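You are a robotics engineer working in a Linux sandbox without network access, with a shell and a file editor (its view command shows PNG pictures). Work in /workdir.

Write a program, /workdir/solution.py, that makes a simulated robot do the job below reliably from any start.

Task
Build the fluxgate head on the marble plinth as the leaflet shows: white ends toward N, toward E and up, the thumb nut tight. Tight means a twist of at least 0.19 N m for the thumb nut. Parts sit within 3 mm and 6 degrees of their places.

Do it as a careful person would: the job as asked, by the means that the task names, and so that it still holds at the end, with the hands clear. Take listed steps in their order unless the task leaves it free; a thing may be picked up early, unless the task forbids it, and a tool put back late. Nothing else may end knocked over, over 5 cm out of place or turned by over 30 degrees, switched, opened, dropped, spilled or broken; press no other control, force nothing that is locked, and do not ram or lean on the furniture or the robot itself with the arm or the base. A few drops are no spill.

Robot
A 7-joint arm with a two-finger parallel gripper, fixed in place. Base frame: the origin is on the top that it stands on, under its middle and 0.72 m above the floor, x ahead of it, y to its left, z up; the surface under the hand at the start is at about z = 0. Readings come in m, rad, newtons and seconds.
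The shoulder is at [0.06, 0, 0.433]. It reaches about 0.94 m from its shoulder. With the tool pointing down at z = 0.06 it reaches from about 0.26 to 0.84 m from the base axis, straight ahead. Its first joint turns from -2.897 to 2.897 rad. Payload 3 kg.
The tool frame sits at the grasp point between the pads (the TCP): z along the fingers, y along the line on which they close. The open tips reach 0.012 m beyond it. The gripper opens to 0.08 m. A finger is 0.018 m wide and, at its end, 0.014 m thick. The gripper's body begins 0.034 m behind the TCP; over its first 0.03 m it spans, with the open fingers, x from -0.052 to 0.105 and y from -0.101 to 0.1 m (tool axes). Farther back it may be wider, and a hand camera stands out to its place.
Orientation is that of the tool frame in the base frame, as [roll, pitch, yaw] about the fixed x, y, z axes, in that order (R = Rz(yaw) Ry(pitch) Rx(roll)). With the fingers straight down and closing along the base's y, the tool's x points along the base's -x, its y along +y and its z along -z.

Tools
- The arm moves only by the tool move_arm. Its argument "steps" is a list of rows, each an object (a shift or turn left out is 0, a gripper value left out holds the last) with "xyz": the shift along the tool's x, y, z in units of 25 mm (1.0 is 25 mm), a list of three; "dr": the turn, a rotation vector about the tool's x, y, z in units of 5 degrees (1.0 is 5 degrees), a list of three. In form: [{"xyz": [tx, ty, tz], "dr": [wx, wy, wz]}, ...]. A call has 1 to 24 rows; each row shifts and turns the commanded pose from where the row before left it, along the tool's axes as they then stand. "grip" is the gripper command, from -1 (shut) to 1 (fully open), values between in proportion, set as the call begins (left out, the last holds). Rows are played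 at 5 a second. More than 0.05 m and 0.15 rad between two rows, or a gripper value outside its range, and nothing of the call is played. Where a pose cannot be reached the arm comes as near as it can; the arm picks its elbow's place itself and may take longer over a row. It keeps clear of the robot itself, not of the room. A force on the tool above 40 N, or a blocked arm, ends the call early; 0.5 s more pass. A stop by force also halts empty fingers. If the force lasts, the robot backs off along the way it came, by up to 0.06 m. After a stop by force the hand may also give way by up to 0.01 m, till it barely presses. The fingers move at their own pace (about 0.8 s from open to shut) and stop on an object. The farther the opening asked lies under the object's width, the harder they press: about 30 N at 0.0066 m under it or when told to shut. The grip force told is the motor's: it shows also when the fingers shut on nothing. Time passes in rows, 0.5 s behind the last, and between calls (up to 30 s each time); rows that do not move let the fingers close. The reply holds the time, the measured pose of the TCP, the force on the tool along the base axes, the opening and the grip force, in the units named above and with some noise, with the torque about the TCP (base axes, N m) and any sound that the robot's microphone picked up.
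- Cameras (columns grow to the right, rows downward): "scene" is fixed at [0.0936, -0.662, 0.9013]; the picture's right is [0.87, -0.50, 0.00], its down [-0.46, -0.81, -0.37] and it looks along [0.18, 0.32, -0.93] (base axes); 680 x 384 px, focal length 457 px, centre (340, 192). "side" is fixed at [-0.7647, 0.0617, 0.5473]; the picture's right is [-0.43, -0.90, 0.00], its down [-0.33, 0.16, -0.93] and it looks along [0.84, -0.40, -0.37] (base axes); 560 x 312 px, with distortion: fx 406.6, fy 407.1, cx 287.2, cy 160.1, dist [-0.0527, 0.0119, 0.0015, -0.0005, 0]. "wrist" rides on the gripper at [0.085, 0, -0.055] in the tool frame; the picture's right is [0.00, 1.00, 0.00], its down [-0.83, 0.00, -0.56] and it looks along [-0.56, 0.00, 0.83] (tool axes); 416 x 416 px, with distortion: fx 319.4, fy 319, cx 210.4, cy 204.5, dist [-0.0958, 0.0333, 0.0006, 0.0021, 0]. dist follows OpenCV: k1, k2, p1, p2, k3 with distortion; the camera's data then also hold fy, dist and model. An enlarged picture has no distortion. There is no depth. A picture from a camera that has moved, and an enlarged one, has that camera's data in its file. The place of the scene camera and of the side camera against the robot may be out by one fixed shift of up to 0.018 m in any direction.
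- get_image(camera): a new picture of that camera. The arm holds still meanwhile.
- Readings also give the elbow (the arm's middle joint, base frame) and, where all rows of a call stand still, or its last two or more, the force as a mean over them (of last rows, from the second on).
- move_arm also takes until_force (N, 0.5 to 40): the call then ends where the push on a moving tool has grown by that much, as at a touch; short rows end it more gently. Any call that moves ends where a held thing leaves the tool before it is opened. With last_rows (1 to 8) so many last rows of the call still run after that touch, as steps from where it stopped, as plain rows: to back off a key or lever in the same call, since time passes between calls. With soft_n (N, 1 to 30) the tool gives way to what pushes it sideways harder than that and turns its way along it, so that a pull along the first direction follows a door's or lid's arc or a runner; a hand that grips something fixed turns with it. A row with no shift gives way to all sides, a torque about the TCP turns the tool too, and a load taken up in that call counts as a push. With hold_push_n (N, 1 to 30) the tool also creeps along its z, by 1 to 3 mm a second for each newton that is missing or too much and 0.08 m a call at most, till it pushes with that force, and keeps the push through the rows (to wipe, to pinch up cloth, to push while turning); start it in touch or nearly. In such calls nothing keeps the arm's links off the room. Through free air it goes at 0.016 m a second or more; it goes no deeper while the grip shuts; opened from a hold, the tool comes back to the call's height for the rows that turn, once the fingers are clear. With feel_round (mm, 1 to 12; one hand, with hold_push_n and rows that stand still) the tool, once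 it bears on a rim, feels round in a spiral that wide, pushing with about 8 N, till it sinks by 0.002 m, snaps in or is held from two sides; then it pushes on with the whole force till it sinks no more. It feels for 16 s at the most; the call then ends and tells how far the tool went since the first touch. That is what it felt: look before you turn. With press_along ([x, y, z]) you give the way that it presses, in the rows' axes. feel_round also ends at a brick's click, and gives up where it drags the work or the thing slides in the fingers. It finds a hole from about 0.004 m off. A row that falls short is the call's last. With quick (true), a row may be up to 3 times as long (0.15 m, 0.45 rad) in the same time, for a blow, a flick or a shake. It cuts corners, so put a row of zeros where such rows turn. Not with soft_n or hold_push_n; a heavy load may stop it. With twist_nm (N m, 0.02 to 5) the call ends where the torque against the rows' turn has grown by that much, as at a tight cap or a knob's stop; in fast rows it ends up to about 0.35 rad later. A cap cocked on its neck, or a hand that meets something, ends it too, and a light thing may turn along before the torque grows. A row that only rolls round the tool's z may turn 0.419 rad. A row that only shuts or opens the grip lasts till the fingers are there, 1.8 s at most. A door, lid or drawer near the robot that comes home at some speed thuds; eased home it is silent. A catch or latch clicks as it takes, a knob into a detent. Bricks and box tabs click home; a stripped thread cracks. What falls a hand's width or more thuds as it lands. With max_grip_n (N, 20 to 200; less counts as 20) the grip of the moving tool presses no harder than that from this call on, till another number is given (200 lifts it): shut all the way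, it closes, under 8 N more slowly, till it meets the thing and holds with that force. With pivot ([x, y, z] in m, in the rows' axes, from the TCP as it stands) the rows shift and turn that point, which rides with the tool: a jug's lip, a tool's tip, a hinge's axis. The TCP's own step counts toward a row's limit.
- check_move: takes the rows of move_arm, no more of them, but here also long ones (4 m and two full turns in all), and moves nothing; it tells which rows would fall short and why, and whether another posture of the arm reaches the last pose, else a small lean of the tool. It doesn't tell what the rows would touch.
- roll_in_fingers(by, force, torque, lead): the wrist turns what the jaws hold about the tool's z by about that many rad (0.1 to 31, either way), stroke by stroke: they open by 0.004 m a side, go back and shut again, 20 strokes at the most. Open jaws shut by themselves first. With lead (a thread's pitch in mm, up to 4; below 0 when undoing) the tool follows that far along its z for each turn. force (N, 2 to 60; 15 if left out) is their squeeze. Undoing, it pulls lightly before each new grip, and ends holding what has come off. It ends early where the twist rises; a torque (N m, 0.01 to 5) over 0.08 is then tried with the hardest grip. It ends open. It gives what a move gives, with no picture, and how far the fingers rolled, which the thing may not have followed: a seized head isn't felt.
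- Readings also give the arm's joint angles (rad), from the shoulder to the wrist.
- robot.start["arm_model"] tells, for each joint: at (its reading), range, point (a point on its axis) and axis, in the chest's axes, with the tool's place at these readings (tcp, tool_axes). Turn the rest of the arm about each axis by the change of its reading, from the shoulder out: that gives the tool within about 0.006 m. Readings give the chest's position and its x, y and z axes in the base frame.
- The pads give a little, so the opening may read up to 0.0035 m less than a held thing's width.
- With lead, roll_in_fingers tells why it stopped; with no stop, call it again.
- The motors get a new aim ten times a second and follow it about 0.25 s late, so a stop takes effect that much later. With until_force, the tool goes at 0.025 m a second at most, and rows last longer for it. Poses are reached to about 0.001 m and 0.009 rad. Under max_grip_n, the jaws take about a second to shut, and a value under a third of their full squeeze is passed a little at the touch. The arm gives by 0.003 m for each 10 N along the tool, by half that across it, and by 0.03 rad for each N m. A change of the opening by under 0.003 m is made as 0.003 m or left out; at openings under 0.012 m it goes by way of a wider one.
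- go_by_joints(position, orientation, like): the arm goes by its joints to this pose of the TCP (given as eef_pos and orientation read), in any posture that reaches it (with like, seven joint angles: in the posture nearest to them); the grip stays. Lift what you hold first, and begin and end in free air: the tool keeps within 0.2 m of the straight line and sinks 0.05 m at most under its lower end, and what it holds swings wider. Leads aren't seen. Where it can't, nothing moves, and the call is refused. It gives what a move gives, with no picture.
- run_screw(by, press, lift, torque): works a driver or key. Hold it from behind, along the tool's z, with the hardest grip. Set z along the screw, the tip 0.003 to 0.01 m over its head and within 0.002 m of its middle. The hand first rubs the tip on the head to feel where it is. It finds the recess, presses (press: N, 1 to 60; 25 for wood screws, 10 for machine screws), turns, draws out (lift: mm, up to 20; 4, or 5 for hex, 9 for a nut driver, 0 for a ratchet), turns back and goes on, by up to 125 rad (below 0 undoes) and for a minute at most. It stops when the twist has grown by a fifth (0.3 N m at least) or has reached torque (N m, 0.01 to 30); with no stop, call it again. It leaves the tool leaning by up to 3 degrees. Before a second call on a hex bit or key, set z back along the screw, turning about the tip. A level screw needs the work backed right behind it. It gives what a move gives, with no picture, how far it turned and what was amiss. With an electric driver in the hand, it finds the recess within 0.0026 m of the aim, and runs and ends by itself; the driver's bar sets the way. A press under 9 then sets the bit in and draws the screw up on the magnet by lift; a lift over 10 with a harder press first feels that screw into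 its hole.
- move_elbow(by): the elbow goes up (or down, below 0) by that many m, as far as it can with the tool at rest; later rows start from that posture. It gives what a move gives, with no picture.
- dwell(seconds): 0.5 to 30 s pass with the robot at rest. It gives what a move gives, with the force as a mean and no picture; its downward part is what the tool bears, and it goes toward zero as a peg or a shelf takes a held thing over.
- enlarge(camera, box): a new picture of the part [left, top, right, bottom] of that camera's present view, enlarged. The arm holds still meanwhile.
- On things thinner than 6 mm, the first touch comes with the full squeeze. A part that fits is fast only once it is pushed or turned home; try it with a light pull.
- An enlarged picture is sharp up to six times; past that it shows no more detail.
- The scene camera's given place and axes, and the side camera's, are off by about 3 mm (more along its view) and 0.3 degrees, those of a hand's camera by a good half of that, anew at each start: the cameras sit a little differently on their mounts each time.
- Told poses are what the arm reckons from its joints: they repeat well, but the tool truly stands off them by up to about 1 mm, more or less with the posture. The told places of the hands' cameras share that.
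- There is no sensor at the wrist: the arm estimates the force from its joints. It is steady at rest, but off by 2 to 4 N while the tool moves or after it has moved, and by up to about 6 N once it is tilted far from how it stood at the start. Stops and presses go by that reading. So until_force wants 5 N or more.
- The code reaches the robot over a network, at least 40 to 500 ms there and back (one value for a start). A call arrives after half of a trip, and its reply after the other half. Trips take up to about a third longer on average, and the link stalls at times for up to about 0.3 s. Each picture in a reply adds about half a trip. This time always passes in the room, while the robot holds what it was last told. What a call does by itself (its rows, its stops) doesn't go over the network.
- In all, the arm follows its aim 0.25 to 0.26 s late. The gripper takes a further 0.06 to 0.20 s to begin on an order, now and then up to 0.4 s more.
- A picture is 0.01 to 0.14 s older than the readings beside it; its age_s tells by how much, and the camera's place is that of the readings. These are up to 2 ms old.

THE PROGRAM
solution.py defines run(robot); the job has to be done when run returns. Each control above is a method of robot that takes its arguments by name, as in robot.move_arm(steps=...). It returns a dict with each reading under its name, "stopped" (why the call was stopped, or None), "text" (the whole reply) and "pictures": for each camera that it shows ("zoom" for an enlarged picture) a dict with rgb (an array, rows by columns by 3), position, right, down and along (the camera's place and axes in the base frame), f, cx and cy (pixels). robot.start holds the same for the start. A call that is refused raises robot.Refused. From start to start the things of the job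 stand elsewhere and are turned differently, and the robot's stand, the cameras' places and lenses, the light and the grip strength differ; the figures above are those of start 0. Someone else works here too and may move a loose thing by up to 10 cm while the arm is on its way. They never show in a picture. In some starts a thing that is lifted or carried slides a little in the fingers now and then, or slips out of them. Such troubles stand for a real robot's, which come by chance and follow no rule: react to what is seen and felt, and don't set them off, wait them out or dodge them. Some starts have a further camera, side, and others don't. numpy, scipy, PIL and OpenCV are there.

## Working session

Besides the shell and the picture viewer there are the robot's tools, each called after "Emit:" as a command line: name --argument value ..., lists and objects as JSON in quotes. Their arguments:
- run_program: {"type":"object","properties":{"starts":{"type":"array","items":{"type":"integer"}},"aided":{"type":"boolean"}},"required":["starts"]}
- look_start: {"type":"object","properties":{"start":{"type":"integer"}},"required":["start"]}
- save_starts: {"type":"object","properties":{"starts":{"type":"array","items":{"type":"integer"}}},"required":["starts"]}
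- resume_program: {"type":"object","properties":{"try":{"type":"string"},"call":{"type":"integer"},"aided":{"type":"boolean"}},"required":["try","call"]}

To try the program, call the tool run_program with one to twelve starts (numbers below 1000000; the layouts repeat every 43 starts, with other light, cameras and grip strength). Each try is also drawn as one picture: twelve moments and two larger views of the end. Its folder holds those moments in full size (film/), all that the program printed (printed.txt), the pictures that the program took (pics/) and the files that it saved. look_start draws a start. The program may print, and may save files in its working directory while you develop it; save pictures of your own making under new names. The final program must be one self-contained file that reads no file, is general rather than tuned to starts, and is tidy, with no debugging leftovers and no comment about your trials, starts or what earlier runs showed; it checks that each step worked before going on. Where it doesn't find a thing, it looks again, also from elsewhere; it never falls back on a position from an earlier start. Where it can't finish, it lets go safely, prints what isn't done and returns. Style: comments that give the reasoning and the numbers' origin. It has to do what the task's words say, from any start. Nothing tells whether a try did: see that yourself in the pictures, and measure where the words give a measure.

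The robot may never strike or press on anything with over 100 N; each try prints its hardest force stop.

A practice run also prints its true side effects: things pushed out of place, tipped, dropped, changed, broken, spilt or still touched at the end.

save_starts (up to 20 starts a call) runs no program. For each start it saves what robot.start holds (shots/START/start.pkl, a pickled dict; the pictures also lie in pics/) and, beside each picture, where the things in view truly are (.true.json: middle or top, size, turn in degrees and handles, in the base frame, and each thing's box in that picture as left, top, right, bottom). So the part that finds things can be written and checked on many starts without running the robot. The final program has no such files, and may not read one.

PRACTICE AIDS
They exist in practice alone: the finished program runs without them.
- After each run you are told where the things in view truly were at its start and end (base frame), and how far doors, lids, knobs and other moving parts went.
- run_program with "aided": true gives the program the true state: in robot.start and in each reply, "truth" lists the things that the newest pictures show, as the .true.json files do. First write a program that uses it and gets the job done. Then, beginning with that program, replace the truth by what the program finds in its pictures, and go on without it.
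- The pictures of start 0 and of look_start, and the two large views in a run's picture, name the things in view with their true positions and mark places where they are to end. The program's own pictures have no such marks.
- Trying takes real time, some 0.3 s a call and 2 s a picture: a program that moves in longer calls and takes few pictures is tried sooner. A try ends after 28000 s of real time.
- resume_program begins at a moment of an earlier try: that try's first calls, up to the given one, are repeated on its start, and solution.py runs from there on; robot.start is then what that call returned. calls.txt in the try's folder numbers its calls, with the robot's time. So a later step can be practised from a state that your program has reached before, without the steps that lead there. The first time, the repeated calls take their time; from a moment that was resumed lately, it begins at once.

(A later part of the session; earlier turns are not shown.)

```bash
cd /workdir && ls && wc -l src/*.py && cat build.sh && cat src/a_shapes.py
```

```text
build.sh
dev
pics
runs
sheet.py
shots
solution.py
src
start0
  369 src/a_shapes.py
  236 src/b_vision.py
  138 src/c_arm.py
  250 src/d_plan.py
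  461 src/e_job.py
 1454 total
#!/bin/sh
# build.sh [dev files...]: concatenates the sources into solution.py
cd /workdir && cat src/*.py "$@" > solution.py && python -c "import solution"
"""Builds the fluxgate head on its marble plinth.

The leaflet's order is kept: red sensor (white end to N), green sensor (white
end to E), blue sensor (white end up), clamp strap, thumb nut.

Every thing has a small solid model. The scene camera tells roughly where a
thing is; the hand's camera then fits the model's outline to a few tenths of a
millimetre. A held part and its seat are measured in the same pictures just
before it goes in, so errors of the camera's mount, of the arm's joints and of
the grip drop out. The same models keep the hand and the arm off the room.

Poses are 4x4 matrices in the base frame. Lengths are in m, but for the
models' own measures, which are in mm.
"""
import itertools
import re
from collections import namedtuple
from functools import lru_cache

import cv2
import numpy as np
from numpy.linalg import inv, norm
from scipy.optimize import least_squares
from scipy.spatial import ConvexHull
from scipy.spatial.transform import Rotation

MM = 1e-3
DEG = np.pi / 180
UP = np.array([0.0, 0.0, 1.0])


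class Setback(Exception):
    """A step did not work; the part can be tried again."""


# ---------------------------------------------------------------- poses

def frame(shift=(0, 0, 0), turn=(0, 0, 0)):
    pose = np.eye(4)
    pose[:3, :3] = cv2.Rodrigues(np.array(turn, float))[0]
    pose[:3, 3] = shift
    return pose


def flat(x, y, yaw, z=0.0):
    return frame((x, y, z), (0, 0, yaw))


def apply(pose, points):
    return np.asarray(points, float) @ pose[:3, :3].T + pose[:3, 3]


def turn_of(pose):
    return Rotation.from_matrix(pose[:3, :3]).as_rotvec()


def yaw_of(pose):
    return np.arctan2(pose[1, 0], pose[0, 0])


def raised(pose, height):
    return frame(height * UP) @ pose


def backed(pose, distance):
    """The tool drawn back along its own z."""
    return pose @ frame(-distance * UP)


def angle(a, b):
    return np.arccos(np.clip(a @ b / (norm(a) * norm(b)), -1, 1))


def near(a, b, distance, turn=np.inf):
    return norm(a[:3, 3] - b[:3, 3]) < distance and norm(turn_of(inv(a) @ b)) < turn


def stations(path, step, turn=0.1):
    """Poses along straight legs through the path, no more than a step and a turn apart."""
    poses = []
    for start, end in zip(path, path[1:]):
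        change = inv(start) @ end
        count = int(max(norm(change[:3, 3]) / step, norm(turn_of(change)) / turn)) + 1
        poses += [start @ frame(change[:3, 3] * k / count, turn_of(change) * k / count)
                  for k in range(1, count + 1)]
    return poses


def pointing_down(yaw, pitch=0.0, roll=0.0):
    """Fingers down, tool x at the yaw. Pitch > 0 lifts the camera's side."""
    return (flat(0, 0, yaw) @ frame(turn=(np.pi, 0, 0))
            @ frame(turn=(0, pitch, 0)) @ frame(turn=(roll, 0, 0)))


# ---------------------------------------------------------------- models

# Each paint's colour as a multiple of the table's grey.
PAINTS = {
    'table': (1.0, 1.0, 1.0), 'marble': (1.3, 1.22, 1.22), 'white': (1.6, 1.5, 1.5),
    'red': (1.3, 0.3, 0.28), 'green': (0.3, 0.85, 0.45), 'blue': (0.3, 0.55, 1.25),
    'copper': (0.9, 0.4, 0.15), 'brown': (0.55, 0.35, 0.28), 'brass': (1.05, 0.8, 0.28),
    'wood': (1.15, 0.8, 0.45), 'black': (0.38, 0.36, 0.38), 'dark': (0.15, 0.12, 0.1),
    'robot': (0.5, 0.5, 0.5)}
PAINT = {name: index for index, name in enumerate(PAINTS)}
COLOURS = np.array(list(PAINTS.values()))


def box(xs, ys, zs):
    return np.array(list(itertools.product(xs, ys, zs)), float)


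def ring(radius, z, count=40, x=0.0, y=0.0):
    a = np.arange(count) * 2 * np.pi / count
    return np.c_[x + radius * np.cos(a), y + radius * np.sin(a), np.full(count, z)]


def lathe(*profile, x=0.0, y=0.0):
    """The corners of a round body about a vertical axis, from (radius, z) pairs."""
    return np.vstack([ring(r, z, x=x, y=y) for r, z in profile])


def quarters(points, count):
    return apply(flat(0, 0, count * np.pi / 2), points)


class Solid:
    """The convex hull of some corners, in one paint."""

    def __init__(self, corners, paint):
        self.corners = np.asarray(corners, float) * MM
        self.paint = PAINT[paint]
        hull = ConvexHull(self.corners)
        facets = hull.equations
        self.planes = facets[np.unique(facets.round(6), axis=0, return_index=True)[1]]
        edges = np.array([(tri[k - 1], tri[k - 2], i, j)
                          for i, (tri, beside) in enumerate(zip(hull.simplices, hull.neighbors))
                          for k, j in enumerate(beside)
                          if j > i and facets[i, :3] @ facets[j, :3] < 0.99999])
        self.edges = self.corners[edges[:, :2]]
        self.edge_normals = facets[edges[:, 2:], :3]
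        self.middle = self.corners.mean(0)
        self.radius = norm(self.corners - self.middle, axis=1).max()

    def span(self, origin, rays):
        """How far along each ray it enters and leaves (inf, -inf for a miss)."""
        enter, leave = np.full(len(rays), np.inf), np.full(len(rays), -np.inf)
        to = self.middle - origin
        close = np.flatnonzero(to @ to - (rays @ to) ** 2 < self.radius ** 2)
        slope = rays[close] @ self.planes[:, :3].T
        slope[np.abs(slope) < 1e-12] = 1e-12
        t = -(self.planes[:, :3] @ origin + self.planes[:, 3]) / slope
        first = np.where(slope < 0, t, -np.inf).max(1)
        last = np.where(slope > 0, t, np.inf).min(1)
        hit = (first < last) & (first > 0)
        enter[close[hit]], leave[close[hit]] = first[hit], last[hit]
        return enter, leave


class Shape:
    """Solids less holes. Marks are groups of (look, points) that tell it in a picture."""

    def __init__(self, solids, holes=(), marks=()):
        self.solids = [Solid(*s) for s in solids]
        self.holes = [Solid(*h) for h in holes]
        self.marks = [(look, np.asarray(points, float) * MM) for look, points in marks]
        self.corners = np.vstack([s.corners for s in self.solids])
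        edges = np.vstack([s.edges for s in self.solids])
        skin = np.linspace(edges[:, 0], edges[:, 1], 12).reshape(-1, 3)
        self.skin = skin[np.unique((skin / 0.004).round(), axis=0, return_index=True)[1]]     # a point every 4 mm
        self.middle = (self.corners.min(0) + self.corners.max(0)) / 2
        self.radius = norm(self.corners - self.middle, axis=1).max()


def cast(things, origin, rays):
    """Depth and paint of what each ray meets first, among (shape, pose) pairs."""
    depth, paint = np.full(len(rays), np.inf), np.full(len(rays), PAINT['table'])
    for shape, pose in things:
        start, ways = apply(inv(pose), origin), rays @ pose[:3, :3]
        holes = [(hole.paint, *hole.span(start, ways)) for hole in shape.holes]
        for solid in shape.solids:
            enter, leave = solid.span(start, ways)
            seen = np.full(len(rays), solid.paint)
            for lining, first, last in holes * 2:       # twice: one hole may lead into another
                inside = (enter >= first - 1e-7) & (enter < last)
                enter[inside], seen[inside] = last[inside], lining
            hit = (enter < leave) & (enter < depth)
            depth[hit], paint[hit] = enter[hit], seen[hit]
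    return depth, paint


def clearance(things, points, radii=0.0, cap=0.05):
    """A lower bound of the gap between balls at the points and the things."""
    radii = np.broadcast_to(radii, len(points))
    gap = cap
    for shape, pose in things:
        local = apply(inv(pose), points)
        close = norm(local - shape.middle, axis=1) - radii < shape.radius + gap
        local, sizes = local[close], radii[close]
        for solid in shape.solids if len(local) else ():
            close = norm(local - solid.middle, axis=1) - sizes < solid.radius + gap
            if close.any():
                outside = (local[close] @ solid.planes[:, :3].T + solid.planes[:, 3]).max(1)
                gap = min(gap, (outside - sizes[close]).min())
    return gap


# All measures below come from outlines fitted to enlarged pictures from many sides.

def make_plinth():
    """Origin on the table under its middle, x toward E, y toward N."""
    solids = [(box((-77.5, 77.5), (-77.5, 77.5), (11, 40)), 'marble'),
              (lathe((13, 40), (13, 75.5), x=34, y=34), 'brown'),
              (lathe((7, 40), (7, 76.6), (6.4, 77.2), x=-34, y=-34), 'brass'),
              (lathe((2.9, 77.2), (2.9, 98), (2, 99), x=-34, y=-34), 'brass'),
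              (box((-10, 10), (58, 76), (39, 40.2)), 'red'),
              (box((56, 76), (-9, 9), (39, 40.2)), 'green'),
              (box((50, 70), (51, 69), (39, 40.2)), 'blue')]
    cradles = []
    for k, floor in enumerate((61.2, 44.2, 61.2, 44.2)):
        top = floor + 8.8
        wall = np.vstack([box((34.1, 52.4), (8.3, 12.4), (floor, top - 1.6)),
                          box((34.1, 52.4), (9.9, 12.4), (top,))])
        for corners in (box((34.1, 52.4), (-12.4, 12.4), (40, floor)), wall, wall * (1, -1, 1),
                        box((48.4, 52.4), (-12.4, 12.4), (floor, top))):
            solids.append((quarters(corners, k), 'brown'))
        cradles.append(('brown', quarters(box((39, 48), (-8, 0, 8), (floor + 3,)), k)))
    label = box((-7, 7), (-7, 0, 7), (40,))
    marks = [('brown', ring(9, 70, 8, 34, 34))] + cradles + [
        ('brass', box((-34,), (-34,), (50, 60, 70, 77))),
        ('label red', label + (0, 67, 0)), ('label green', label + (66, 0, 0)),
        ('label blue', label + (60, 60, 0)),
        ('grey', np.vstack([ring(5, 40, 4), box((-66, 66), (-66, -40), (40,)),
                            box((-66, -40), (40, 66), (40,))]))]
    return Shape(solids, marks=marks)


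def make_bar(colour):
    """A red or green sensor. Origin in its middle, x toward the white end, the marks on its top."""
    def tube(radius, start, end):
        return lathe((radius, start), (radius, end))[:, [2, 0, 1]]
    side = (-7.85, 7.85)
    return Shape([(box((34, 48), side, side), 'white'), (box((-48, -34), side, side), colour),
                  (tube(7.05, 7, 34), colour), (tube(7.05, -34, -7), colour),
                  (tube(6.9, -7, 7), 'copper')],
                 marks=[('warm', box((-3, 0, 3), (-2, 2), (5.5,))),
                        (colour, box((12, 18, 24, 29), (-3, 0, 3), (5.5,))),
                        (colour, box((-12, -24, -34, -44), (-3, 0, 3), (5.5,))),
                        ('white', box((39, 44), (-3, 3), (6,))),
                        ('not ' + colour, box((-30, -15, 15, 30, 42), (-15, 15), (0,))),
                        ('not ' + colour, box((-60, 40), (-3, 3), (6,)))])


def make_rod():
    """The blue sensor. Origin in the middle of its foot, z toward the white end, the marks on its -x side."""
    return Shape([(lathe((6.5, 0), (8, 1.5), (8, 19), (7.15, 19.8)), 'blue'),
                  (lathe((7.15, 19.8), (7.15, 34)), 'blue'), (lathe((6.95, 34), (6.95, 48)), 'copper'),
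                  (lathe((7.15, 48), (7.15, 62)), 'blue'),
                  (lathe((8, 62), (8, 74.2), (6.2, 76)), 'white')],
                 marks=[(look, box((-5.5,), (-2, 2), zs)) for look, zs in (
                     ('warm', (38, 41, 44)), ('blue', (4, 12, 20, 29)), ('blue', (53, 57)), ('white', (67, 72)),
                     ('not blue', (-12, 68)))])


HOLE = 48.1     # the strap's holes from its middle: half the way from stud to socket


def make_strap():
    """Origin on its underside between the holes, x toward the wide hole."""
    body = np.vstack([lathe((15, 0), (15, 9), x=HOLE), lathe((11, 0), (11, 9), x=-HOLE)])
    holes = [(lathe(*profile, x=x), 'black') for x, r in ((HOLE, 8.65), (-HOLE, 3.5))
             for profile in (((r + 1.1, 9.01), (r, 7.9)), ((r, 7.91), (r, 1.09)),
                             ((r, 1.1), (r + 1.1, -0.01)))]
    inside = np.array([(x, y * (9 + x / 24), 7) for x in range(-40, 40, 10) for y in (-1, 0, 1)])
    beside = [np.array([(x, y * (18.5 + x / 24), 7) for x in range(-50, 51, 20)]) for y in (-1, 1)]
    return Shape([(body, 'black')], holes,
                 marks=[('black', [(0, 0, 7)]), ('black', inside), ('black', ring(11.5, 7, 8, HOLE)),
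                        ('black', ring(7, 7, 8, -HOLE)), ('not black', beside[0]), ('not black', beside[1]),
                        ('not black', box((-66,), (-5, 5), (7,))), ('not black', box((70,), (-5, 5), (7,)))])


def make_nut():
    """Origin on its axis at the collar's face."""
    return Shape([(lathe((12.2, 4), (12.9, 4.7), (12.9, 12.3), (12.2, 13)), 'brass'), (lathe((8, 0), (8, 4)), 'brass')],
                 [(lathe((3.05, -0.01), (3.05, 13.01)), 'dark')],
                 marks=[('brass', [(7, 0, 10)]), ('brass', ring(8, 10, 12)), ('not warm', ring(20, 8, 12))])


PLINTH = make_plinth()
PARTS = {'red sensor': make_bar('red'), 'green sensor': make_bar('green'), 'blue sensor': make_rod(),
         'clamp strap': make_strap(), 'thumb nut': make_nut()}

# The blue sensor stands 5 mm over the table in a wooden block, the strap lies 14 mm up on a rest.
BLOCK = Shape([(lathe((22, 0), (22, 20)), 'wood')], [(lathe((9, 5), (9, 20.01)), 'dark')],
              marks=[('wood', [(16, 0, 18)]), ('wood', ring(17, 17, 12)), ('not warm', ring(31, 10, 12)),
                     ('white', ring(3, 77, 4))])
REST = Shape([(box((-38, 38), (-20, 20), (0, 4)), 'wood')]
             + [(box((x - 4.7, x + 4.7), (-19.5, 19.5), (4, 14)), 'wood') for x in (-30, 30)])


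def make_leaflet():
    """An A3 board that leans back over its foot. Origin under its middle, y to its back."""
    def face(across, upward):
        return box(across, (0,), (0,) * len(upward)) + np.outer(
            np.tile(upward, len(across)), (0, 0.458, 0.889)) + (0, -96.5, 0)
    # Two rows of four pictures on pale paper; the last one is a dark square.
    marks = [('dim', face((147,), (62,))), ('dim', face((117, 177), (32, 62, 92))),
             ('pale', face(np.arange(-180, 181, 60), (8, 138))), ('dim', face(np.arange(-180, 181, 60), (-15,))),
             ('pale', face((-202,), (30, 60, 90, 170))), ('pale', face((200,), (30, 60, 90, 170, 200)))]
    for upward in (66, 196):
        marks.append(('dim', face((-163, -143, -60, -40, 37, 57, 137, 157), (upward - 8, upward + 8))))
        marks.append(('pale', face((-103, -3, 98), (upward - 35, upward, upward + 25))))
    return Shape([(np.vstack([box((-210, 210), (-97, 97), (0,)), box((-210, 210), (38, 45), (265,))]), 'white')],
                 marks=marks)


LEAFLET = make_leaflet()
# The wall runs along the table's back, no nearer than the leaflet's foot.
WALL = Shape([(box((-1500, 1500), (115, 400), (0, 1500)), 'table')])
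# The arm's plate, its foot and first link, and the post behind them.
STAND = Shape([(box((-190, 152), (-152, 152), (68, 102)), 'robot'), (lathe((115, 0), (115, 68)), 'robot'),
               (lathe((105, 102), (75, 240), x=50), 'robot'), (lathe((75, 240), (85, 450), x=60), 'robot'),
               (lathe((40, 102), (40, 1000), x=-160, y=110), 'robot')])
TABLE = Shape([(box((-2000, 2000), (-2000, 2000), (-300, 0)), 'table')])

# Where each part belongs, in the plinth's frame.
SEATS = {'red sensor': flat(0, 0, 90 * DEG, 0.0522), 'green sensor': flat(0, 0, 0, 0.0692),
         'blue sensor': flat(0.034, 0.034, 0, 0.044), 'clamp strap': flat(0, 0, 45 * DEG, 0.0772),
         'thumb nut': flat(-0.034, -0.034, 0, 0.0862)}
# The nut slides 7 mm down the stud's plain tip; the last 6 mm are M6 thread.
THREAD, PITCH = 6 * MM, 1 * MM

# The hand in the tool frame: its underside, its body (thicker toward the middle), the
# flange and the handle over it, the box on its back, the camera and the camera's stalk.
HAND_BOXES = [((-20, 20), (-98, 98), (-44, -34)), ((-21, 21), (-102, 102), (-100, -44)),
              ((-26, 26), (-65, 65), (-100, -46)), ((-31, 31), (-30, 30), (-105, -50)),
              ((-42, 42), (-42, 42), (-160, -105)), ((-28, 28), (-92, 92), (-142, -100)),
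              ((-52, -30), (-18, 18), (-80, -38)), ((76, 106), (-14, 14), (-82, -46)),
              ((30, 85), (-6, 6), (-105, -70))]
TIP = 0.012     # the fingertips beyond the TCP


def finger_boxes(opening):
    """Both fingers: the 18 x 14 mm end with the pad, and the cranked shank."""
    half = opening / 2 / MM
    return [((-x, x), (side * (half + inner), side * (half + outer)), zs) for side in (-1, 1)
            for x, inner, outer, zs in ((9, 0, 14, (-8, 12)), (10, 4, 20, (-20, -8)), (10.5, 6, 26, (-34, -20)))]


def skin(boxes, step):
    """Points on the boxes' faces, at most a step (mm) apart."""
    points = []
    for spans in boxes:
        grid = box(*[np.linspace(a, b, int(np.ceil(abs(b - a) / step)) + 1) for a, b in spans])
        points.append(grid[np.isclose(grid[:, :, None], np.array(spans)).any((1, 2))])
    return np.vstack(points) * MM


HAND_SKIN = np.vstack([skin(HAND_BOXES[:1], 6), skin(HAND_BOXES[1:], 12)])


@lru_cache(maxsize=None)
def finger_skin(opening):
    return skin(finger_boxes(opening), 4)


def hand_shape(opening):
    """What of the hand its own camera sees, drawn 1 mm fuller to be sure of what it hides."""
    return Shape([(box(*[(min(span) - 1, max(span) + 1) for span in spans]), 'robot')
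                  for spans in HAND_BOXES[:2] + finger_boxes(opening)])
```

```bash
cd /workdir && cat src/b_vision.py src/c_arm.py
```

```text
# ---------------------------------------------------------------- pictures

class View:
    """A picture without distortion, and its camera.

    The mount corrects the camera's told place. The hand is what the picture shows of it, as a list of things.
    """

    def __init__(self, picture, mount=np.eye(4), hand=()):
        self.hand = hand
        axes = np.c_[picture['right'], picture['down'], picture['along']]
        self.told = frame(picture['position'], Rotation.from_matrix(axes).as_rotvec())
        self.pose = self.told @ mount
        self.f = picture['f']
        self.centre = np.array([picture['cx'], picture['cy']]) - 0.5     # pixels counted at their middles
        self.image = cv2.GaussianBlur(picture['rgb'].astype(np.float32), (0, 0), 0.8)
        self.size = np.array(self.image.shape[1::-1])
        self.looks = {}

    @property
    def eye(self):
        return self.pose[:3, 3]

    def project(self, points, pose=None):
        local = apply(inv(self.pose if pose is None else pose), points)
        return local[..., :2] / np.maximum(local[..., 2:], 1e-3) * self.f + self.centre

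    def rays(self, pixels):
        rays = np.c_[(pixels - self.centre) / self.f, np.ones(len(pixels))] @ self.pose[:3, :3].T
        return rays / norm(rays, axis=1, keepdims=True)

    def shows(self, pixels, border=0):
        return ((pixels >= border) & (pixels <= self.size - 1 - border)).all(-1)

    def read(self, image, pixels):
        """An image's values at an (n, m, 2) array of pixels."""
        pixels = pixels.astype(np.float32)
        return np.concatenate([cv2.remap(image, pixels[i:i + 30000], None, cv2.INTER_LINEAR,
                                         borderMode=cv2.BORDER_REPLICATE)
                               for i in range(0, len(pixels), 30000)])

    def look(self, name):
        """How much each pixel looks like a paint or a kind of paint, from 0 to 1."""
        if not self.looks:
            self.looks = self._sort_pixels()
        if name.startswith('not '):
            return 1 - self.looks[name[4:]]
        if name.startswith('label '):       # half of a label is its white letter, and a cradle may hide it
            return 0.3 + 0.7 * self.looks[name[6:]]
        return self.looks[name]

    def _sort_pixels(self):
        # Logarithms turn exposure and colour cast into offsets. The cast is taken
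        # from the greyish pixels, the light from each pixel's wide neighbourhood.
        logs = np.log(self.image + 6)
        light = logs.mean(2)
        tint = (logs[..., 0] - logs[..., 1] / 2 - logs[..., 2] / 2) + 0.866j * (logs[..., 1] - logs[..., 2])
        grey = tint[(np.abs(tint) < 0.3) & (light >= np.median(light))]
        if len(grey):
            tint = tint - np.median(grey.real) - 1j * np.median(grey.imag)
        window = min(0.13 * self.f / max(self.eye[2], 0.05), self.size.min() * 0.8)
        small = cv2.resize((light * 40).astype(np.uint8), None, fx=0.25, fy=0.25, interpolation=cv2.INTER_AREA)
        light = light - cv2.resize(cv2.medianBlur(small, int(window / 8) * 2 + 1), tuple(self.size)) / 40

        def ramp(values, low, high):
            return np.clip((values - low) / (high - low), 0, 1)

        def hue(degrees, spread, strong):
            off = np.angle(tint * np.exp(-1j * degrees * DEG)) / DEG
            return ramp(np.abs(off), 2 * spread, spread) * ramp(np.abs(tint), strong * 0.4, strong)

        grey = ramp(np.abs(tint), 0.4, 0.2)
        looks = {'red': hue(0, 9, 0.6), 'green': hue(140, 25, 0.35), 'blue': hue(218, 25, 0.4),
                 'brass': hue(44, 9, 0.55), 'wood': hue(33, 10, 0.45), 'warm': hue(30, 22, 0.45),
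                 'brown': hue(16, 14, 0.35) * ramp(light, -0.1, -0.45), 'grey': grey * ramp(light, -0.6, -0.3),
                 'white': grey * ramp(light, -0.1, 0.25), 'black': grey * ramp(light, -0.25, -0.6),
                 'pale': grey * ramp(light, 0, 0.1), 'dim': ramp(light, 0, -0.12)}
        return {name: image.astype(np.float32) for name, image in looks.items()}


FAINT = 0.45     # a likeness under this is no sighting


def likeness(view, shape, poses):
    """How well the marks match at each pose: the geometric mean over their groups."""
    total, alive = np.zeros(len(poses)), np.arange(len(poses))
    for look, points in shape.marks:
        pixels = view.project(points @ poses[alive, :3, :3].swapaxes(1, 2) + poses[alive, None, :3, 3])
        values = np.where(view.shows(pixels), view.read(view.look(look), pixels), 0.3)
        total[alive] += np.log(0.05 + 0.95 * values.mean(1)) / len(shape.marks)
        alive = alive[total[alive] > np.log(FAINT)]
        if not len(alive):
            break
    return np.exp(total)


def search(view, shape, lie, around, reach, others=(), turns=48, step=0.003):
    """The likeliest places of a shape, lying as the pose 'lie' does, within reach of a point.

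    Its first mark is put on every spot of that look which the others neither hide
    nor take up. Gives (likeness, pose) pairs, the best first.
    """
    look, points = shape.marks[0]
    anchor = apply(lie, points[0])
    steps = np.arange(-reach, reach, step)
    spots = box(around[0] + steps, around[1] + steps, (anchor[2],))
    pixels = view.project(spots)
    values = view.read(view.look(look), pixels[:, None])[:, 0] * view.shows(pixels)
    spots, pixels, values = (a[values > 0.3] for a in (spots, pixels, values))
    free = cast([*others, *view.hand], view.eye, view.rays(pixels))[0] > norm(spots - view.eye, axis=1) - 0.004
    spots = spots[free][np.argsort(-values[free])[:20000]]
    if not len(spots):
        return []
    yaws = np.arange(turns) * 2 * np.pi / turns
    scores = np.zeros((turns, len(spots)))
    for row, yaw in zip(scores, yaws):
        poses = np.tile(flat(0, 0, yaw) @ lie, (len(spots), 1, 1))
        poses[:, :3, 3] += spots - apply(flat(0, 0, yaw), anchor)
        row[:] = likeness(view, shape, poses)
    found = []
    while len(found) < 4 and scores.max() > FAINT:
        row, column = np.unravel_index(scores.argmax(), scores.shape)
        close = norm(spots - spots[column], axis=1) < 0.03
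        turned = (yaws - yaws[row] + np.pi) % (2 * np.pi) - np.pi
        # The marks leave some play, so take the middle of the poses that do as well as the best.
        rows, columns = np.nonzero((scores > scores.max() - 0.015) & close & (np.abs(turned) < 0.4)[:, None])
        turn = flat(0, 0, yaws[row] + turned[rows].mean())
        found.append((scores.max(), frame(spots[columns].mean(0) - apply(turn, anchor)) @ turn @ lie))
        scores[:, close] = 0
    return found


def outline(view, shape, pose, others):
    """Points of the shape where the picture should show one paint against another.

    Gives them in the shape's frame, with their pixels, the edges' normals there
    and the step in colour along these normals.
    """
    eye = apply(inv(pose), view.eye)
    edges = np.vstack([s.edges for s in shape.solids + shape.holes])
    normals = np.vstack([s.edge_normals for s in shape.solids + shape.holes])
    facing = np.einsum('nj,nkj->nk', eye - edges[:, 0], normals) > 0
    sharp = (normals[:, 0] * normals[:, 1]).sum(1) < 0.9
    edges = edges[(facing[:, 0] != facing[:, 1]) | sharp]
    ends = view.project(apply(pose, edges))
    along = ends[:, 1] - ends[:, 0]
    run = np.r_[0, np.cumsum(np.clip(norm(along, axis=1), 1e-6, 1500))]
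    stops = np.arange(2, run[-1], 4.0)                  # a point every 4 pixels
    edge = np.searchsorted(run, stops) - 1
    share = ((stops - run[edge]) / np.diff(run)[edge])[:, None]
    points = edges[edge, 0] * (1 - share) + edges[edge, 1] * share
    pixels = view.project(apply(pose, points))
    inside = view.shows(pixels, 4)
    points, pixels, along = points[inside], pixels[inside], along[edge][inside]
    across = along[:, ::-1] * (-1, 1) / np.maximum(norm(along, axis=1, keepdims=True), 1e-9)
    probes = np.vstack([pixels + across * d for d in (-0.1, 0.1, -2, 2)])
    depth, paint = (a.reshape(4, -1) for a in cast([(shape, pose), *others, *view.hand], view.eye, view.rays(probes)))
    keep = ((np.abs(depth[:2].min(0) - norm(points - eye, axis=1)) < 2.5 * MM) & (paint[0] != paint[1])
            & (paint[:2] == paint[2:]).all(0) & (paint != PAINT['robot']).all(0))
    return points[keep], pixels[keep], across[keep], (COLOURS[paint[1]] - COLOURS[paint[0]])[keep]


def find_edges(view, pixels, across, step, reach):
    """How far along its normal each edge truly lies (pixels), and how clear it is (0 to 1)."""
    offsets = np.arange(-reach - 1.0, reach + 2)
    line = pixels[:, None] + offsets[None, :, None] * across[:, None]
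    sideways = (across[:, ::-1] * (1, -1))[:, None]
    colours = sum(view.read(view.image, line + d * sideways) for d in (-1.5, 0, 1.5)) / 3
    either = (np.ptp(step, axis=1) < 0.15) & (np.abs(step.mean(1)) < 0.6)       # shaded white is darker than marble
    step = step - 0.7 * step.mean(1, keepdims=True)     # shadows change the light, not the tint
    step /= norm(step, axis=1, keepdims=True)
    slope = np.einsum('nmc,nc->nm', colours[:, 2:] - colours[:, :-2], step) / 2
    slope[either] = np.maximum(slope[either], -0.7 * slope[either])
    offsets = offsets[1:-1]
    peak = np.clip((slope * (1 - 0.3 * (offsets / reach) ** 2)).argmax(1), 1, len(offsets) - 2)
    before, at, after = (slope[np.arange(len(peak)), peak + d] for d in (-1, 0, 1))
    good = (at >= before) & (at >= after) & (at > 0.8)
    offset = offsets[peak] + 0.5 * (before - after) / np.minimum(before - 2 * at + after, -1e-6)
    return np.where(good, offset, 0), np.where(good, np.minimum(at / 4, 1), 0)


ON_TABLE = (0.02, 0.02, 0.5 * MM, 1e-4, 1e-4, 0.3)      # how freely a fit may shift (m) and turn (rad)
MOUNT_PLAY = (2 * MM,) * 3 + (0.2 * DEG,) * 3           # the hand camera's, as the robot's data give it
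MODEL_PLAY = 0.2 * MM       # a model may be this much too full or too lean, which must not pass for distance


def fit(views, shape, pose, others=(), play=ON_TABLE, axes=None, reaches=(5, 3, 1.5, 0.8), mount=None):
    """Moves a pose until the shape's outline lies on the pictures' edges.

    Edges are sought within each reach (mm) in turn. The play counts in the frame
    'axes' (upright at the shape's middle if left out). With a mount, the camera's
    mount is fitted too. Gives the pose, the share of the outline that was found
    in place, and the mount.
    """
    axes = frame(apply(pose, shape.middle)) if axes is None else axes
    offset = inv(axes) @ pose
    scale = np.r_[play, MODEL_PLAY / shape.radius, MOUNT_PLAY if mount is not None else ()]

    def state(x):
        x = x * scale
        return axes @ frame(x[:3], x[3:6]) @ offset, None if mount is None else mount @ frame(x[7:10], x[10:])

    def misses(x):
        """Each point's distance from its edge, in mm at the thing."""
        moved, camera = state(x)
        return np.concatenate([
            ((view.project(apply(moved, points + (points - shape.middle) * x[6] * scale[6]),
                           None if camera is None else view.told @ camera) - edge) * across).sum(1) * grain
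            for view, points, edge, across, grain in found])

    def cost(x):
        # Cauchy's loss: a wrong edge pulls little. Neighbouring points err together, hence the 0.5.
        miss = misses(x)
        return np.r_[np.sign(miss) * np.sqrt(np.log1p((miss / soft) ** 2)) * weights * 0.5, x]

    x = np.zeros(len(scale))
    for reach in reaches:
        moved, camera = state(x)
        found, weights = [], []
        for view in views:
            if camera is not None:
                view.pose = view.told @ camera
            points, pixels, across, step = outline(view, shape, moved, others)
            if len(points):
                grain = norm(apply(moved, shape.middle) - view.eye) / view.f / MM
                off, clear = find_edges(view, pixels, across, step, max(3, round(reach / grain)))
                found.append((view, points, pixels + off[:, None] * across, across, grain))
                weights.append(clear)
        if sum(map(len, weights)) < 15:
            return pose, 0.0, mount
        weights, soft = np.concatenate(weights), max(reach / 3.5, 0.5 * found[0][4])
        x = least_squares(cost, x, max_nfev=15).x
    moved, camera = state(x)
    return moved, np.mean((np.abs(misses(x)) < 2 * soft) & (weights > 0)), camera


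# ---------------------------------------------------------------- the arm

def pose_of(reply):
    return frame(reply['eef_pos'], Rotation.from_euler('xyz', reply['orientation']).as_rotvec())


class Chain:
    """The arm's joints, as the robot's own model tells them."""

    def __init__(self, start):
        model = start['arm_model']
        chest = frame(start['chest position'])
        chest[:3, :3] = np.transpose(start['chest axes'])
        self.at, self.limits = np.array(model['at']), np.array(model['range'])
        self.points = apply(chest, model['point'])
        self.axes = model['axis'] @ chest[:3, :3].T / norm(model['axis'], axis=1, keepdims=True)
        self.tool = pose_of(start)
        self.shoulder = self.points[0]

    def place(self, joints):
        """The tool's pose, and each joint's point and axis."""
        pose, points, axes = np.eye(4), [], []
        for point, axis, turn in zip(self.points, self.axes, joints - self.at):
            points.append(apply(pose, point))
            axes.append(pose[:3, :3] @ axis)
            about = frame(turn=axis * turn)
            about[:3, 3] = point - about[:3, :3] @ point
            pose = pose @ about
        return pose @ self.tool, np.array(points), np.array(axes)

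    def bearing(self, point):
        return np.arctan2(*(point - self.shoulder)[1::-1])

    def guess(self, pose, swivel=0.0):
        """A posture to solve from, with the elbow straight up or swung aside."""
        bearing, middle = self.bearing(pose[:3, 3]), self.limits[6].mean()
        wrist = middle + (bearing - yaw_of(pose) - middle) % (2 * np.pi) - np.pi
        return np.array([bearing - 0.7 * swivel, 0.4, swivel, 2.0, 0, np.pi - 2.4, wrist])

    def solve(self, pose, joints, slack=0.03):
        """Joint angles for a pose near the given ones, the third joint kept; None if out of reach."""
        *across, along = apply(inv(pose), self.shoulder) + 0.21 * UP
        if np.hypot(norm(across) - 0.088, along) > 0.72:        # the wrist, from the shoulder
            return None
        joints, free = np.array(joints, float), [0, 1, 3, 4, 5, 6]
        for _ in range(25):
            tool, points, axes = self.place(joints)
            miss = np.r_[pose[:3, 3] - tool[:3, 3], 0.3 * turn_of(pose @ inv(tool))]    # 1 rad as 0.3 m
            if norm(miss) < 0.3 * MM:
                return joints if self.slack(joints) > slack else None
            jacobian = np.c_[np.cross(axes, tool[:3, 3] - points), 0.3 * axes][free]
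            step = np.linalg.solve(jacobian @ jacobian.T + 1e-5 * np.eye(6), jacobian @ miss)
            joints[free] += step / max(1, np.abs(step).max() / 0.4)
        return None

    def slack(self, joints):
        """How far (rad) the joints are from their limits, and the elbow from straight (0.47 rad)."""
        return min((joints - self.limits[:, 0]).min(), (self.limits[:, 1] - joints).min(), joints[3] - 0.55)

    def balls(self, joints):
        """Balls that hold the upper arm, the forearm and the wrist."""
        tool, points, _ = self.place(joints)
        spine = np.array([*points[[1, 2, 3, 4]], apply(tool, (0, 0, -0.22)), apply(tool, (0, 0, -0.13))])
        radii = np.array([0.08, 0.08, 0.1, 0.1, 0.055, 0.05])
        return (np.linspace(spine[:-1], spine[1:], 6).reshape(-1, 3), np.linspace(radii[:-1], radii[1:], 6).ravel())


class Arm:
    """Moves the tool to poses, and keeps the newest readings."""

    def __init__(self, robot):
        self.robot = robot
        self.chain = Chain(robot.start)
        self.note(robot.start)

    def note(self, reply):
        self.reply, self.pose = reply, pose_of(reply)
        self.joints, self.opening = np.array(reply['joint angles']), reply['grip_width']
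        return reply['stopped']

    def rows(self, path, step):
        """From the measured pose, so that each move makes up for what friction left over from the last."""
        poses = [self.pose] + stations([self.pose, *path], step)
        changes = [inv(a) @ b for a, b in zip(poses, poses[1:])]
        return [{'xyz': (c[:3, 3] / 0.025).tolist(), 'dr': (turn_of(c) / (5 * DEG)).tolist()} for c in changes]

    def can_follow(self, *path):
        return not self.robot.check_move(steps=self.rows(path, 0.03)[:24]).get('would fall short')

    def play(self, path, step, **options):
        """Gives the reason if the move was stopped."""
        rows = self.rows(path, step)
        for first in range(0, len(rows), 24):
            if self.note(self.robot.move_arm(steps=rows[first:first + 24], **options)):
                break
        return self.reply['stopped']

    def move(self, *path, step=0.025, **options):
        """Straight legs through free air."""
        stopped = self.play(path, step, **options)
        if stopped or not near(self.pose, path[-1], 0.005):
            raise Setback(f'the hand did not get through: {stopped or "it fell short"}')

    def feel(self, *path, force=7.0):
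        """Along a path until something resists. A stop comes 0.25 s late: at 7 mm/s that adds some 5 N."""
        return self.play(path, 1.4 * MM, until_force=force)

    def feel_round(self):
        """Presses down lightly and lets the robot seek the opening in a spiral."""
        self.note(self.robot.move_arm(steps=[{}] * 5, hold_push_n=8, feel_round=4,
                                      press_along=(-self.pose[2, :3]).tolist()))

    def roll(self, by, **options):
        """Turns the thumb nut stroke by stroke, with all the squeeze that the fingers have."""
        return self.note(self.robot.roll_in_fingers(by=by, force=60, lead=np.sign(by) * PITCH / MM, **options))

    def swing(self, joints, pose=None):
        """By the joints, in legs short enough for the robot to take the way that was checked."""
        legs = np.linspace(self.joints, joints, int(np.abs(joints - self.joints)[:6].max()) + 2)[1:]
        for leg in legs:
            end = pose if pose is not None and np.allclose(leg, joints) else self.chain.place(leg)[0]
            try:
                stopped = self.note(self.robot.go_by_joints(
                    position=end[:3, 3].tolist(), like=leg.tolist(),
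                    orientation=Rotation.from_matrix(end[:3, :3]).as_euler('xyz').tolist()))
            except self.robot.Refused as refusal:
                stopped = refusal
            if stopped:
                raise Setback(f'the arm did not get there: {stopped}')

    def open_to(self, opening):
        """0 shuts. The rows give the fingers the 1.2 s that they may take."""
        self.note(self.robot.move_arm(steps=[{}] * 4, grip=min(opening / 0.04 - 1, 1.0)))

    def rest(self):
        self.note(self.robot.dwell(seconds=0.5))
```

```bash
cd /workdir && cat src/d_plan.py
```

```text
# ---------------------------------------------------------------- planning

SHAPES = {'plinth': PLINTH, 'block': BLOCK, 'rest': REST, 'table': TABLE, **PARTS,
          'leaflet': LEAFLET, 'wall': WALL, 'stand': STAND}
FURNITURE = ('leaflet', 'wall', 'stand')
ROUND = ('blue sensor', 'thumb nut')        # about their z

HOVER = 0.075       # the camera has a part in the middle of its picture from this far back
POISE = 0.026       # from this far back the fingertips are just clear of any part
TRAVEL = 0.16       # the fingertips then pass 28 mm over the finished head
# How far over its seat each part is still 4 mm clear of what takes it.
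ENTRY = {'red sensor': 0.013, 'green sensor': 0.013, 'blue sensor': 0.036, 'clamp strap': 0.047, 'thumb nut': 0.017}
FIRST_TURN = 1.5    # rad: the nut is turned so far onto its thread before the fingers first open

Grip = namedtuple('Grip', 'cost tool opening width held')
Load = namedtuple('Load', 'name width held')        # held: the part's pose in the tool frame


def holds(name, pose):
    """Where the fingers can take a part: (cost, point, width, fingertips' level, yaws) in the base frame."""
    upright = abs(pose[2, 2]) > 0.8
    if name in ROUND and upright:
        # High on the rod, to end over its socket; on the nut's disc, to end over the strap.
        z, width, below = (0.066, 0.016, 0.011) if name == 'blue sensor' else (0.0085, 0.0258, 0.0055)
        point = apply(pose, z * UP)
        return [(0, point, width, point[2] - below, np.arange(0, 360, 15) * DEG)]
    if name == 'blue sensor':
        spots = [(0, (0, 0, 62), 16, 6.5), (1, (0, 0, 52), 14.3, 6.5)]
    elif name == 'thumb nut':
        spots = [(0, (0, 0, 8.5), 25.8, 9)]
    elif name == 'clamp strap':
        # The strap ends on the green sensor, so no fingertip may stand out under it.
        # A deeper hold serves only to fetch it.
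        spots = [(abs(x) / 15 + extra, (x, 0, 4.5), 26 + x / 12, below) for x in (0, -20, 20, -44, 44)
                 for extra, below in ((0, 3.7), (1, 10), (2, 16.5))]
    else:
        spots = [(abs(x) / 15, (x, 0, 0), 15.7 if abs(x) > 30 else 14.1, 6.5) for x in (0, -12, 12, -22, 22, -41, 41)]
    along = pose[:2, 2 if name in ROUND else 0]
    yaws = np.arctan2(along[1], along[0]) + np.array([0, np.pi])
    return [(cost, apply(pose, np.array(point) * MM), width * MM, apply(pose, np.array(point) * MM)[2] - below * MM,
             yaws) for cost, point, width, below in spots]


def grips(name, pose):
    """The ways to take a part; the plainer, the lower its cost.

    The hand may lean along the pads (pitch) or across them (roll). It may also come
    askew onto a long part, which then turns to the pads as they close.
    """
    found = []
    skews = (0,) if name in ROUND else (0, -20, 20, -40, 40, -60, 60)
    rolls = (0, -8, 8, -18, 18, -28, 28) if name == 'clamp strap' else (0, -8, 8)
    for cost, point, width, level, yaws in holds(name, pose):
        for yaw, pitch, roll, skew in itertools.product(yaws, (0, -12, 12, -24, 24, -35, 35, -45, 45), rolls, skews):
            if roll and skew:
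                continue
            tool = pointing_down(yaw, pitch * DEG, roll * DEG)
            # 7 mm of air at each pad, but 3 mm in a roll, which takes the lower finger toward the table.
            opening = round(width / np.cos(skew * DEG) + 0.018 * abs(np.tan(skew * DEG))
                            + (0.006 if roll else 0.014), 3)
            way = tool[2, :3] * (1, 0, 1) / norm(tool[2, ::2][:2])          # upward, along the pads
            lowest = -np.abs(tool[2, :3]) @ (0.009, opening / 2 + 0.014, TIP)
            rise = (level - lowest - point[2]) / (way @ tool[2, :3])
            cover = np.abs(way) @ (0.009, 0, TIP) - rise                   # of the pads beyond the part's middle
            if 3 * MM < cover < 12 * MM:
                tool[:3, 3] = point + tool[:3, :3] @ way * rise
                turned = frame(point) @ flat(0, 0, skew * DEG) @ frame(-point) @ tool
                found.append(Grip(cost + abs(pitch) / 15 + abs(roll) / 4 + abs(skew) / 12,
                                  turned, opening, width, inv(tool) @ pose))
    return found


def spins(name):
    """The turns that leave a part's place as it is."""
    return [flat(0, 0, yaw * DEG) for yaw in (range(0, 360, 15) if name in ROUND else (0,))]


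class Planner:
    """Chooses grips and ways that the arm reaches and that touch nothing else."""

    def __init__(self, arm, places):
        self.arm, self.chain, self.places = arm, arm.chain, places

    def things(self, *but):
        return [(SHAPES[name], pose) for name, pose in self.places.items() if name not in but]

    def hand_gap(self, tool, opening, name=None, load=None):
        """The room round the hand, less 3 mm for its body and 8 mm toward the furniture.

        The fingers may touch the named part. A load counts as part of the hand.
        """
        fingers, body = apply(tool, finger_skin(round(opening, 3))), apply(tool, HAND_SKIN)
        if load:
            fingers = np.vstack([fingers, apply(tool @ load.held, PARTS[load.name].skin)])
        furniture = [(SHAPES[key], self.places[key]) for key in FURNITURE if key in self.places]
        gap = clearance(self.things(name, *FURNITURE), fingers)
        if gap > 0:
            gap = clearance(self.things(*FURNITURE), body, 0.003, gap)
        if gap > 0:
            gap = clearance(furniture, np.vstack([fingers, body]), 0.008, gap)
        return gap

    def arm_gap(self, joints):
        things = [(SHAPES[key], self.places[key]) for key in ('leaflet', 'wall', 'table') if key in self.places]
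        return clearance(things, *self.chain.balls(joints))

    def follow(self, path, opening, name=None, load=None):
        """The postures at a path's corners, or None if the arm cannot follow it freely.

        The elbow stays straight up unless a joint would then come near its limit.
        """
        if any(self.hand_gap(pose, opening, name, load) <= 0 for pose in path[:1] + stations(path, 0.015, 0.15)):
            return None
        best = 0.0, None
        for swivel in (0, 0.4, -0.4, 0.8, -0.8):
            joints, postures = self.chain.guess(path[0], swivel), []
            for pose in path:
                joints = self.chain.solve(pose, joints)
                if joints is None or self.arm_gap(joints) <= 0:
                    break
                postures.append(joints)
            else:
                slack = min(map(self.chain.slack, postures))
                if slack > best[0] + (0.05 if best[1] else 0):
                    best = slack, postures
            if best[0] > 0.12:
                break
        return best[1]

    def aloft(self, pose, height=0.0):
        """The pose lifted to a height, and shifted to where the arm is neither folded nor stretched.

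        The wrist is 0.21 m behind the TCP and 0.088 m nearer the base; the elbow
        has room to spare while it is 0.235 to 0.69 m from the shoulder.
        """
        pose = raised(pose, max(height - pose[2, 3], 0))
        *across, up = apply(pose, (0, 0, -0.21)) - self.chain.shoulder
        least, most = 0.088 + np.sqrt(np.maximum(np.square((0.235, 0.69)) - up ** 2, 0))
        return frame(np.r_[across, 0] * (np.clip(norm(across), least, most) / norm(across) - 1)) @ pose

    def approach(self, tool):
        """The way out from a grip for the empty hand, up to where it looks at the part."""
        return [tool, backed(tool, POISE), self.aloft(backed(tool, HOVER))]

    def lift(self, tool):
        """The way out with a part: straight up first, for the blue sensor stands 15 mm deep in its block."""
        return [tool, raised(tool, 0.02), self.aloft(backed(raised(tool, 0.02), HOVER - 0.02))]

    def entrance(self, tool, name):
        """The way out from a berth, up to where the hand looks at it."""
        return [tool, raised(tool, ENTRY[name]), self.aloft(raised(tool, ENTRY[name] + 0.04))]

    def strain(self, path, opening, name):
        """What it costs to have the tool at the start of a path and leave by it; None if that cannot be done."""
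        postures = self.follow([*path, self.aloft(path[-1], TRAVEL)], opening, name)
        if postures is None:
            return None
        tight = max(0.0, 1 - min(map(self.chain.slack, postures)) / 0.3)
        return 2 * tight ** 3 + 2 * abs(postures[0][2]) + 0.1 * abs(postures[0][6] - self.arm.joints[6])

    def berths(self, load, place):
        """(cost, tool pose) for each free way of holding the load at a place, the cheapest first."""
        found = []
        for spin in spins(load.name):
            tool = place @ spin @ inv(load.held)
            if tool[2, 2] < -0.5:
                cost = self.strain(self.entrance(tool, load.name), load.width + 0.005, load.name)
                if cost is not None:
                    found.append((cost, tool))
        return sorted(found, key=lambda berth: berth[0])

    def seatings(self, load):
        """The berths at the load's seat. The nut has to lie on the tool's z, and the wrist needs room to turn it."""
        seat = self.places['plinth'] @ SEATS[load.name]
        if load.name != 'thumb nut':
            return self.berths(load, seat)
        if load.held[2, 2] > -np.cos(4 * DEG) or norm(apply(load.held, 0.0085 * UP)[:2]) > 3 * MM:
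            return []
        return [(cost, tool) for cost, tool in self.berths(load, seat)
                if self.follow([tool, tool @ flat(0, 0, FIRST_TURN)], load.width, load.name)]

    def effort(self, name, grip):
        """What it costs to take a grip and lift the part; None if that cannot be done."""
        beside = self.things(name, 'table', 'block', 'rest')
        if clearance(beside, apply(grip.tool @ grip.held, PARTS[name].skin)) < min(
                0.003, clearance(beside, apply(self.places[name], PARTS[name].skin)) - 1e-4):
            return None         # it would turn into something
        cost = self.strain(self.approach(grip.tool), grip.opening, name)
        if cost is None or self.strain(self.lift(grip.tool), grip.width, name) is None:
            return None
        return grip.cost + cost

    def choose(self, name, barred=()):
        """The best grip, and whether it also serves at the seat. A second grip costs like a lean of 45 degrees."""
        best, seatable = (np.inf, None, False), {}
        for grip in sorted(grips(name, self.places[name]),
                           key=lambda grip: grip.cost + 0.05 * angle(grip.tool[:3, 0], self.arm.pose[:3, 0])):
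            if grip.cost > best[0] - 0.2:
                break
            key = tuple(np.round(grip.held[:3, 2:] if name in ROUND else grip.held[:3], 3).ravel())
            if any(near(grip.tool, tool, 0.004, 4 * DEG) for tool in barred) or (
                    seatable.get(key) == [] and grip.cost + 3 > best[0]):
                continue
            cost = self.effort(name, grip)
            if cost is None:
                continue
            if key not in seatable:
                seatable[key] = self.seatings(Load(name, grip.width, grip.held))
            cost += seatable[key][0][0] if seatable[key] else 3
            if cost < best[0]:
                best = cost, grip, bool(seatable[key])
        return best[1:]

    def layby(self, load, anew):
        """A berth on the bare table; with anew, one from which the load can be taken as its seat needs it."""
        name, here = load.name, self.arm.pose[:3, 3]
        # The table's top reaches well beyond this stretch in front of the leaflet, where the parts lie.
        spots = apply(self.places['leaflet'], box(np.arange(-0.25, 0.31, 0.03), np.arange(-0.44, -0.16, 0.03), (0,)))
        awkward = np.abs(norm(spots[:, :2] - self.chain.shoulder[:2], axis=1) - 0.48)
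        for spot in spots[np.argsort(norm(spots - here, axis=1) + 2 * awkward)]:
            if clearance(self.things('table'), spot[None] + 0.01 * UP, cap=0.1) < PARTS[name].radius + 0.02:
                continue
            for yaw in yaw_of(self.arm.pose @ load.held) + np.array([0, 30, -30, 60, -60, 90, -90, 140, -140]) * DEG:
                place = flat(*spot[:2], yaw, 0.008 if 'sensor' in name else 0)
                tips = apply(place @ inv(load.held), finger_skin(round(load.width + 0.005, 3)))[:, 2].min()
                berths = self.berths(load, raised(place, max(0.0005 - tips, 0)))
                if berths and (not anew or any(
                        self.strain(self.approach(grip.tool), grip.opening, name) is not None
                        and self.seatings(Load(name, grip.width, grip.held))
                        for grip in grips(name, place) if grip.cost == 0)):
                    return berths[0][1]
                if name in ROUND:
                    break
        raise Setback(f'there is no place to lay the {name} down')

    def route(self, way, opening, name=None, load=None):
        """How to get to the outer end of a way: the pose to rise to, then the postures to swing through."""
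        here = self.arm.pose
        hang = here[2, 3] - apply(here @ load.held, PARTS[name].corners)[:, 2].min() if load else 0
        for height in TRAVEL + max(hang - 0.02, 0) + np.array([0, 0.06, 0.12, 0.2]):
            up = self.aloft(here, height)
            start = self.chain.solve(up, self.arm.joints, slack=-0.2)       # the robot's own elbow may do better
            down = self.follow([*way, self.aloft(way[-1], height)], opening, name)
            if start is not None and down is not None and all(
                    min(self.hand_gap(self.chain.place(joints)[0], opening, name, load), self.arm_gap(joints)) > 0
                    for joints in np.linspace(start, down[-1], 25)[1:]):
                return up, down[-1], down[-2]
        raise Setback('there is no free way for the arm')
```

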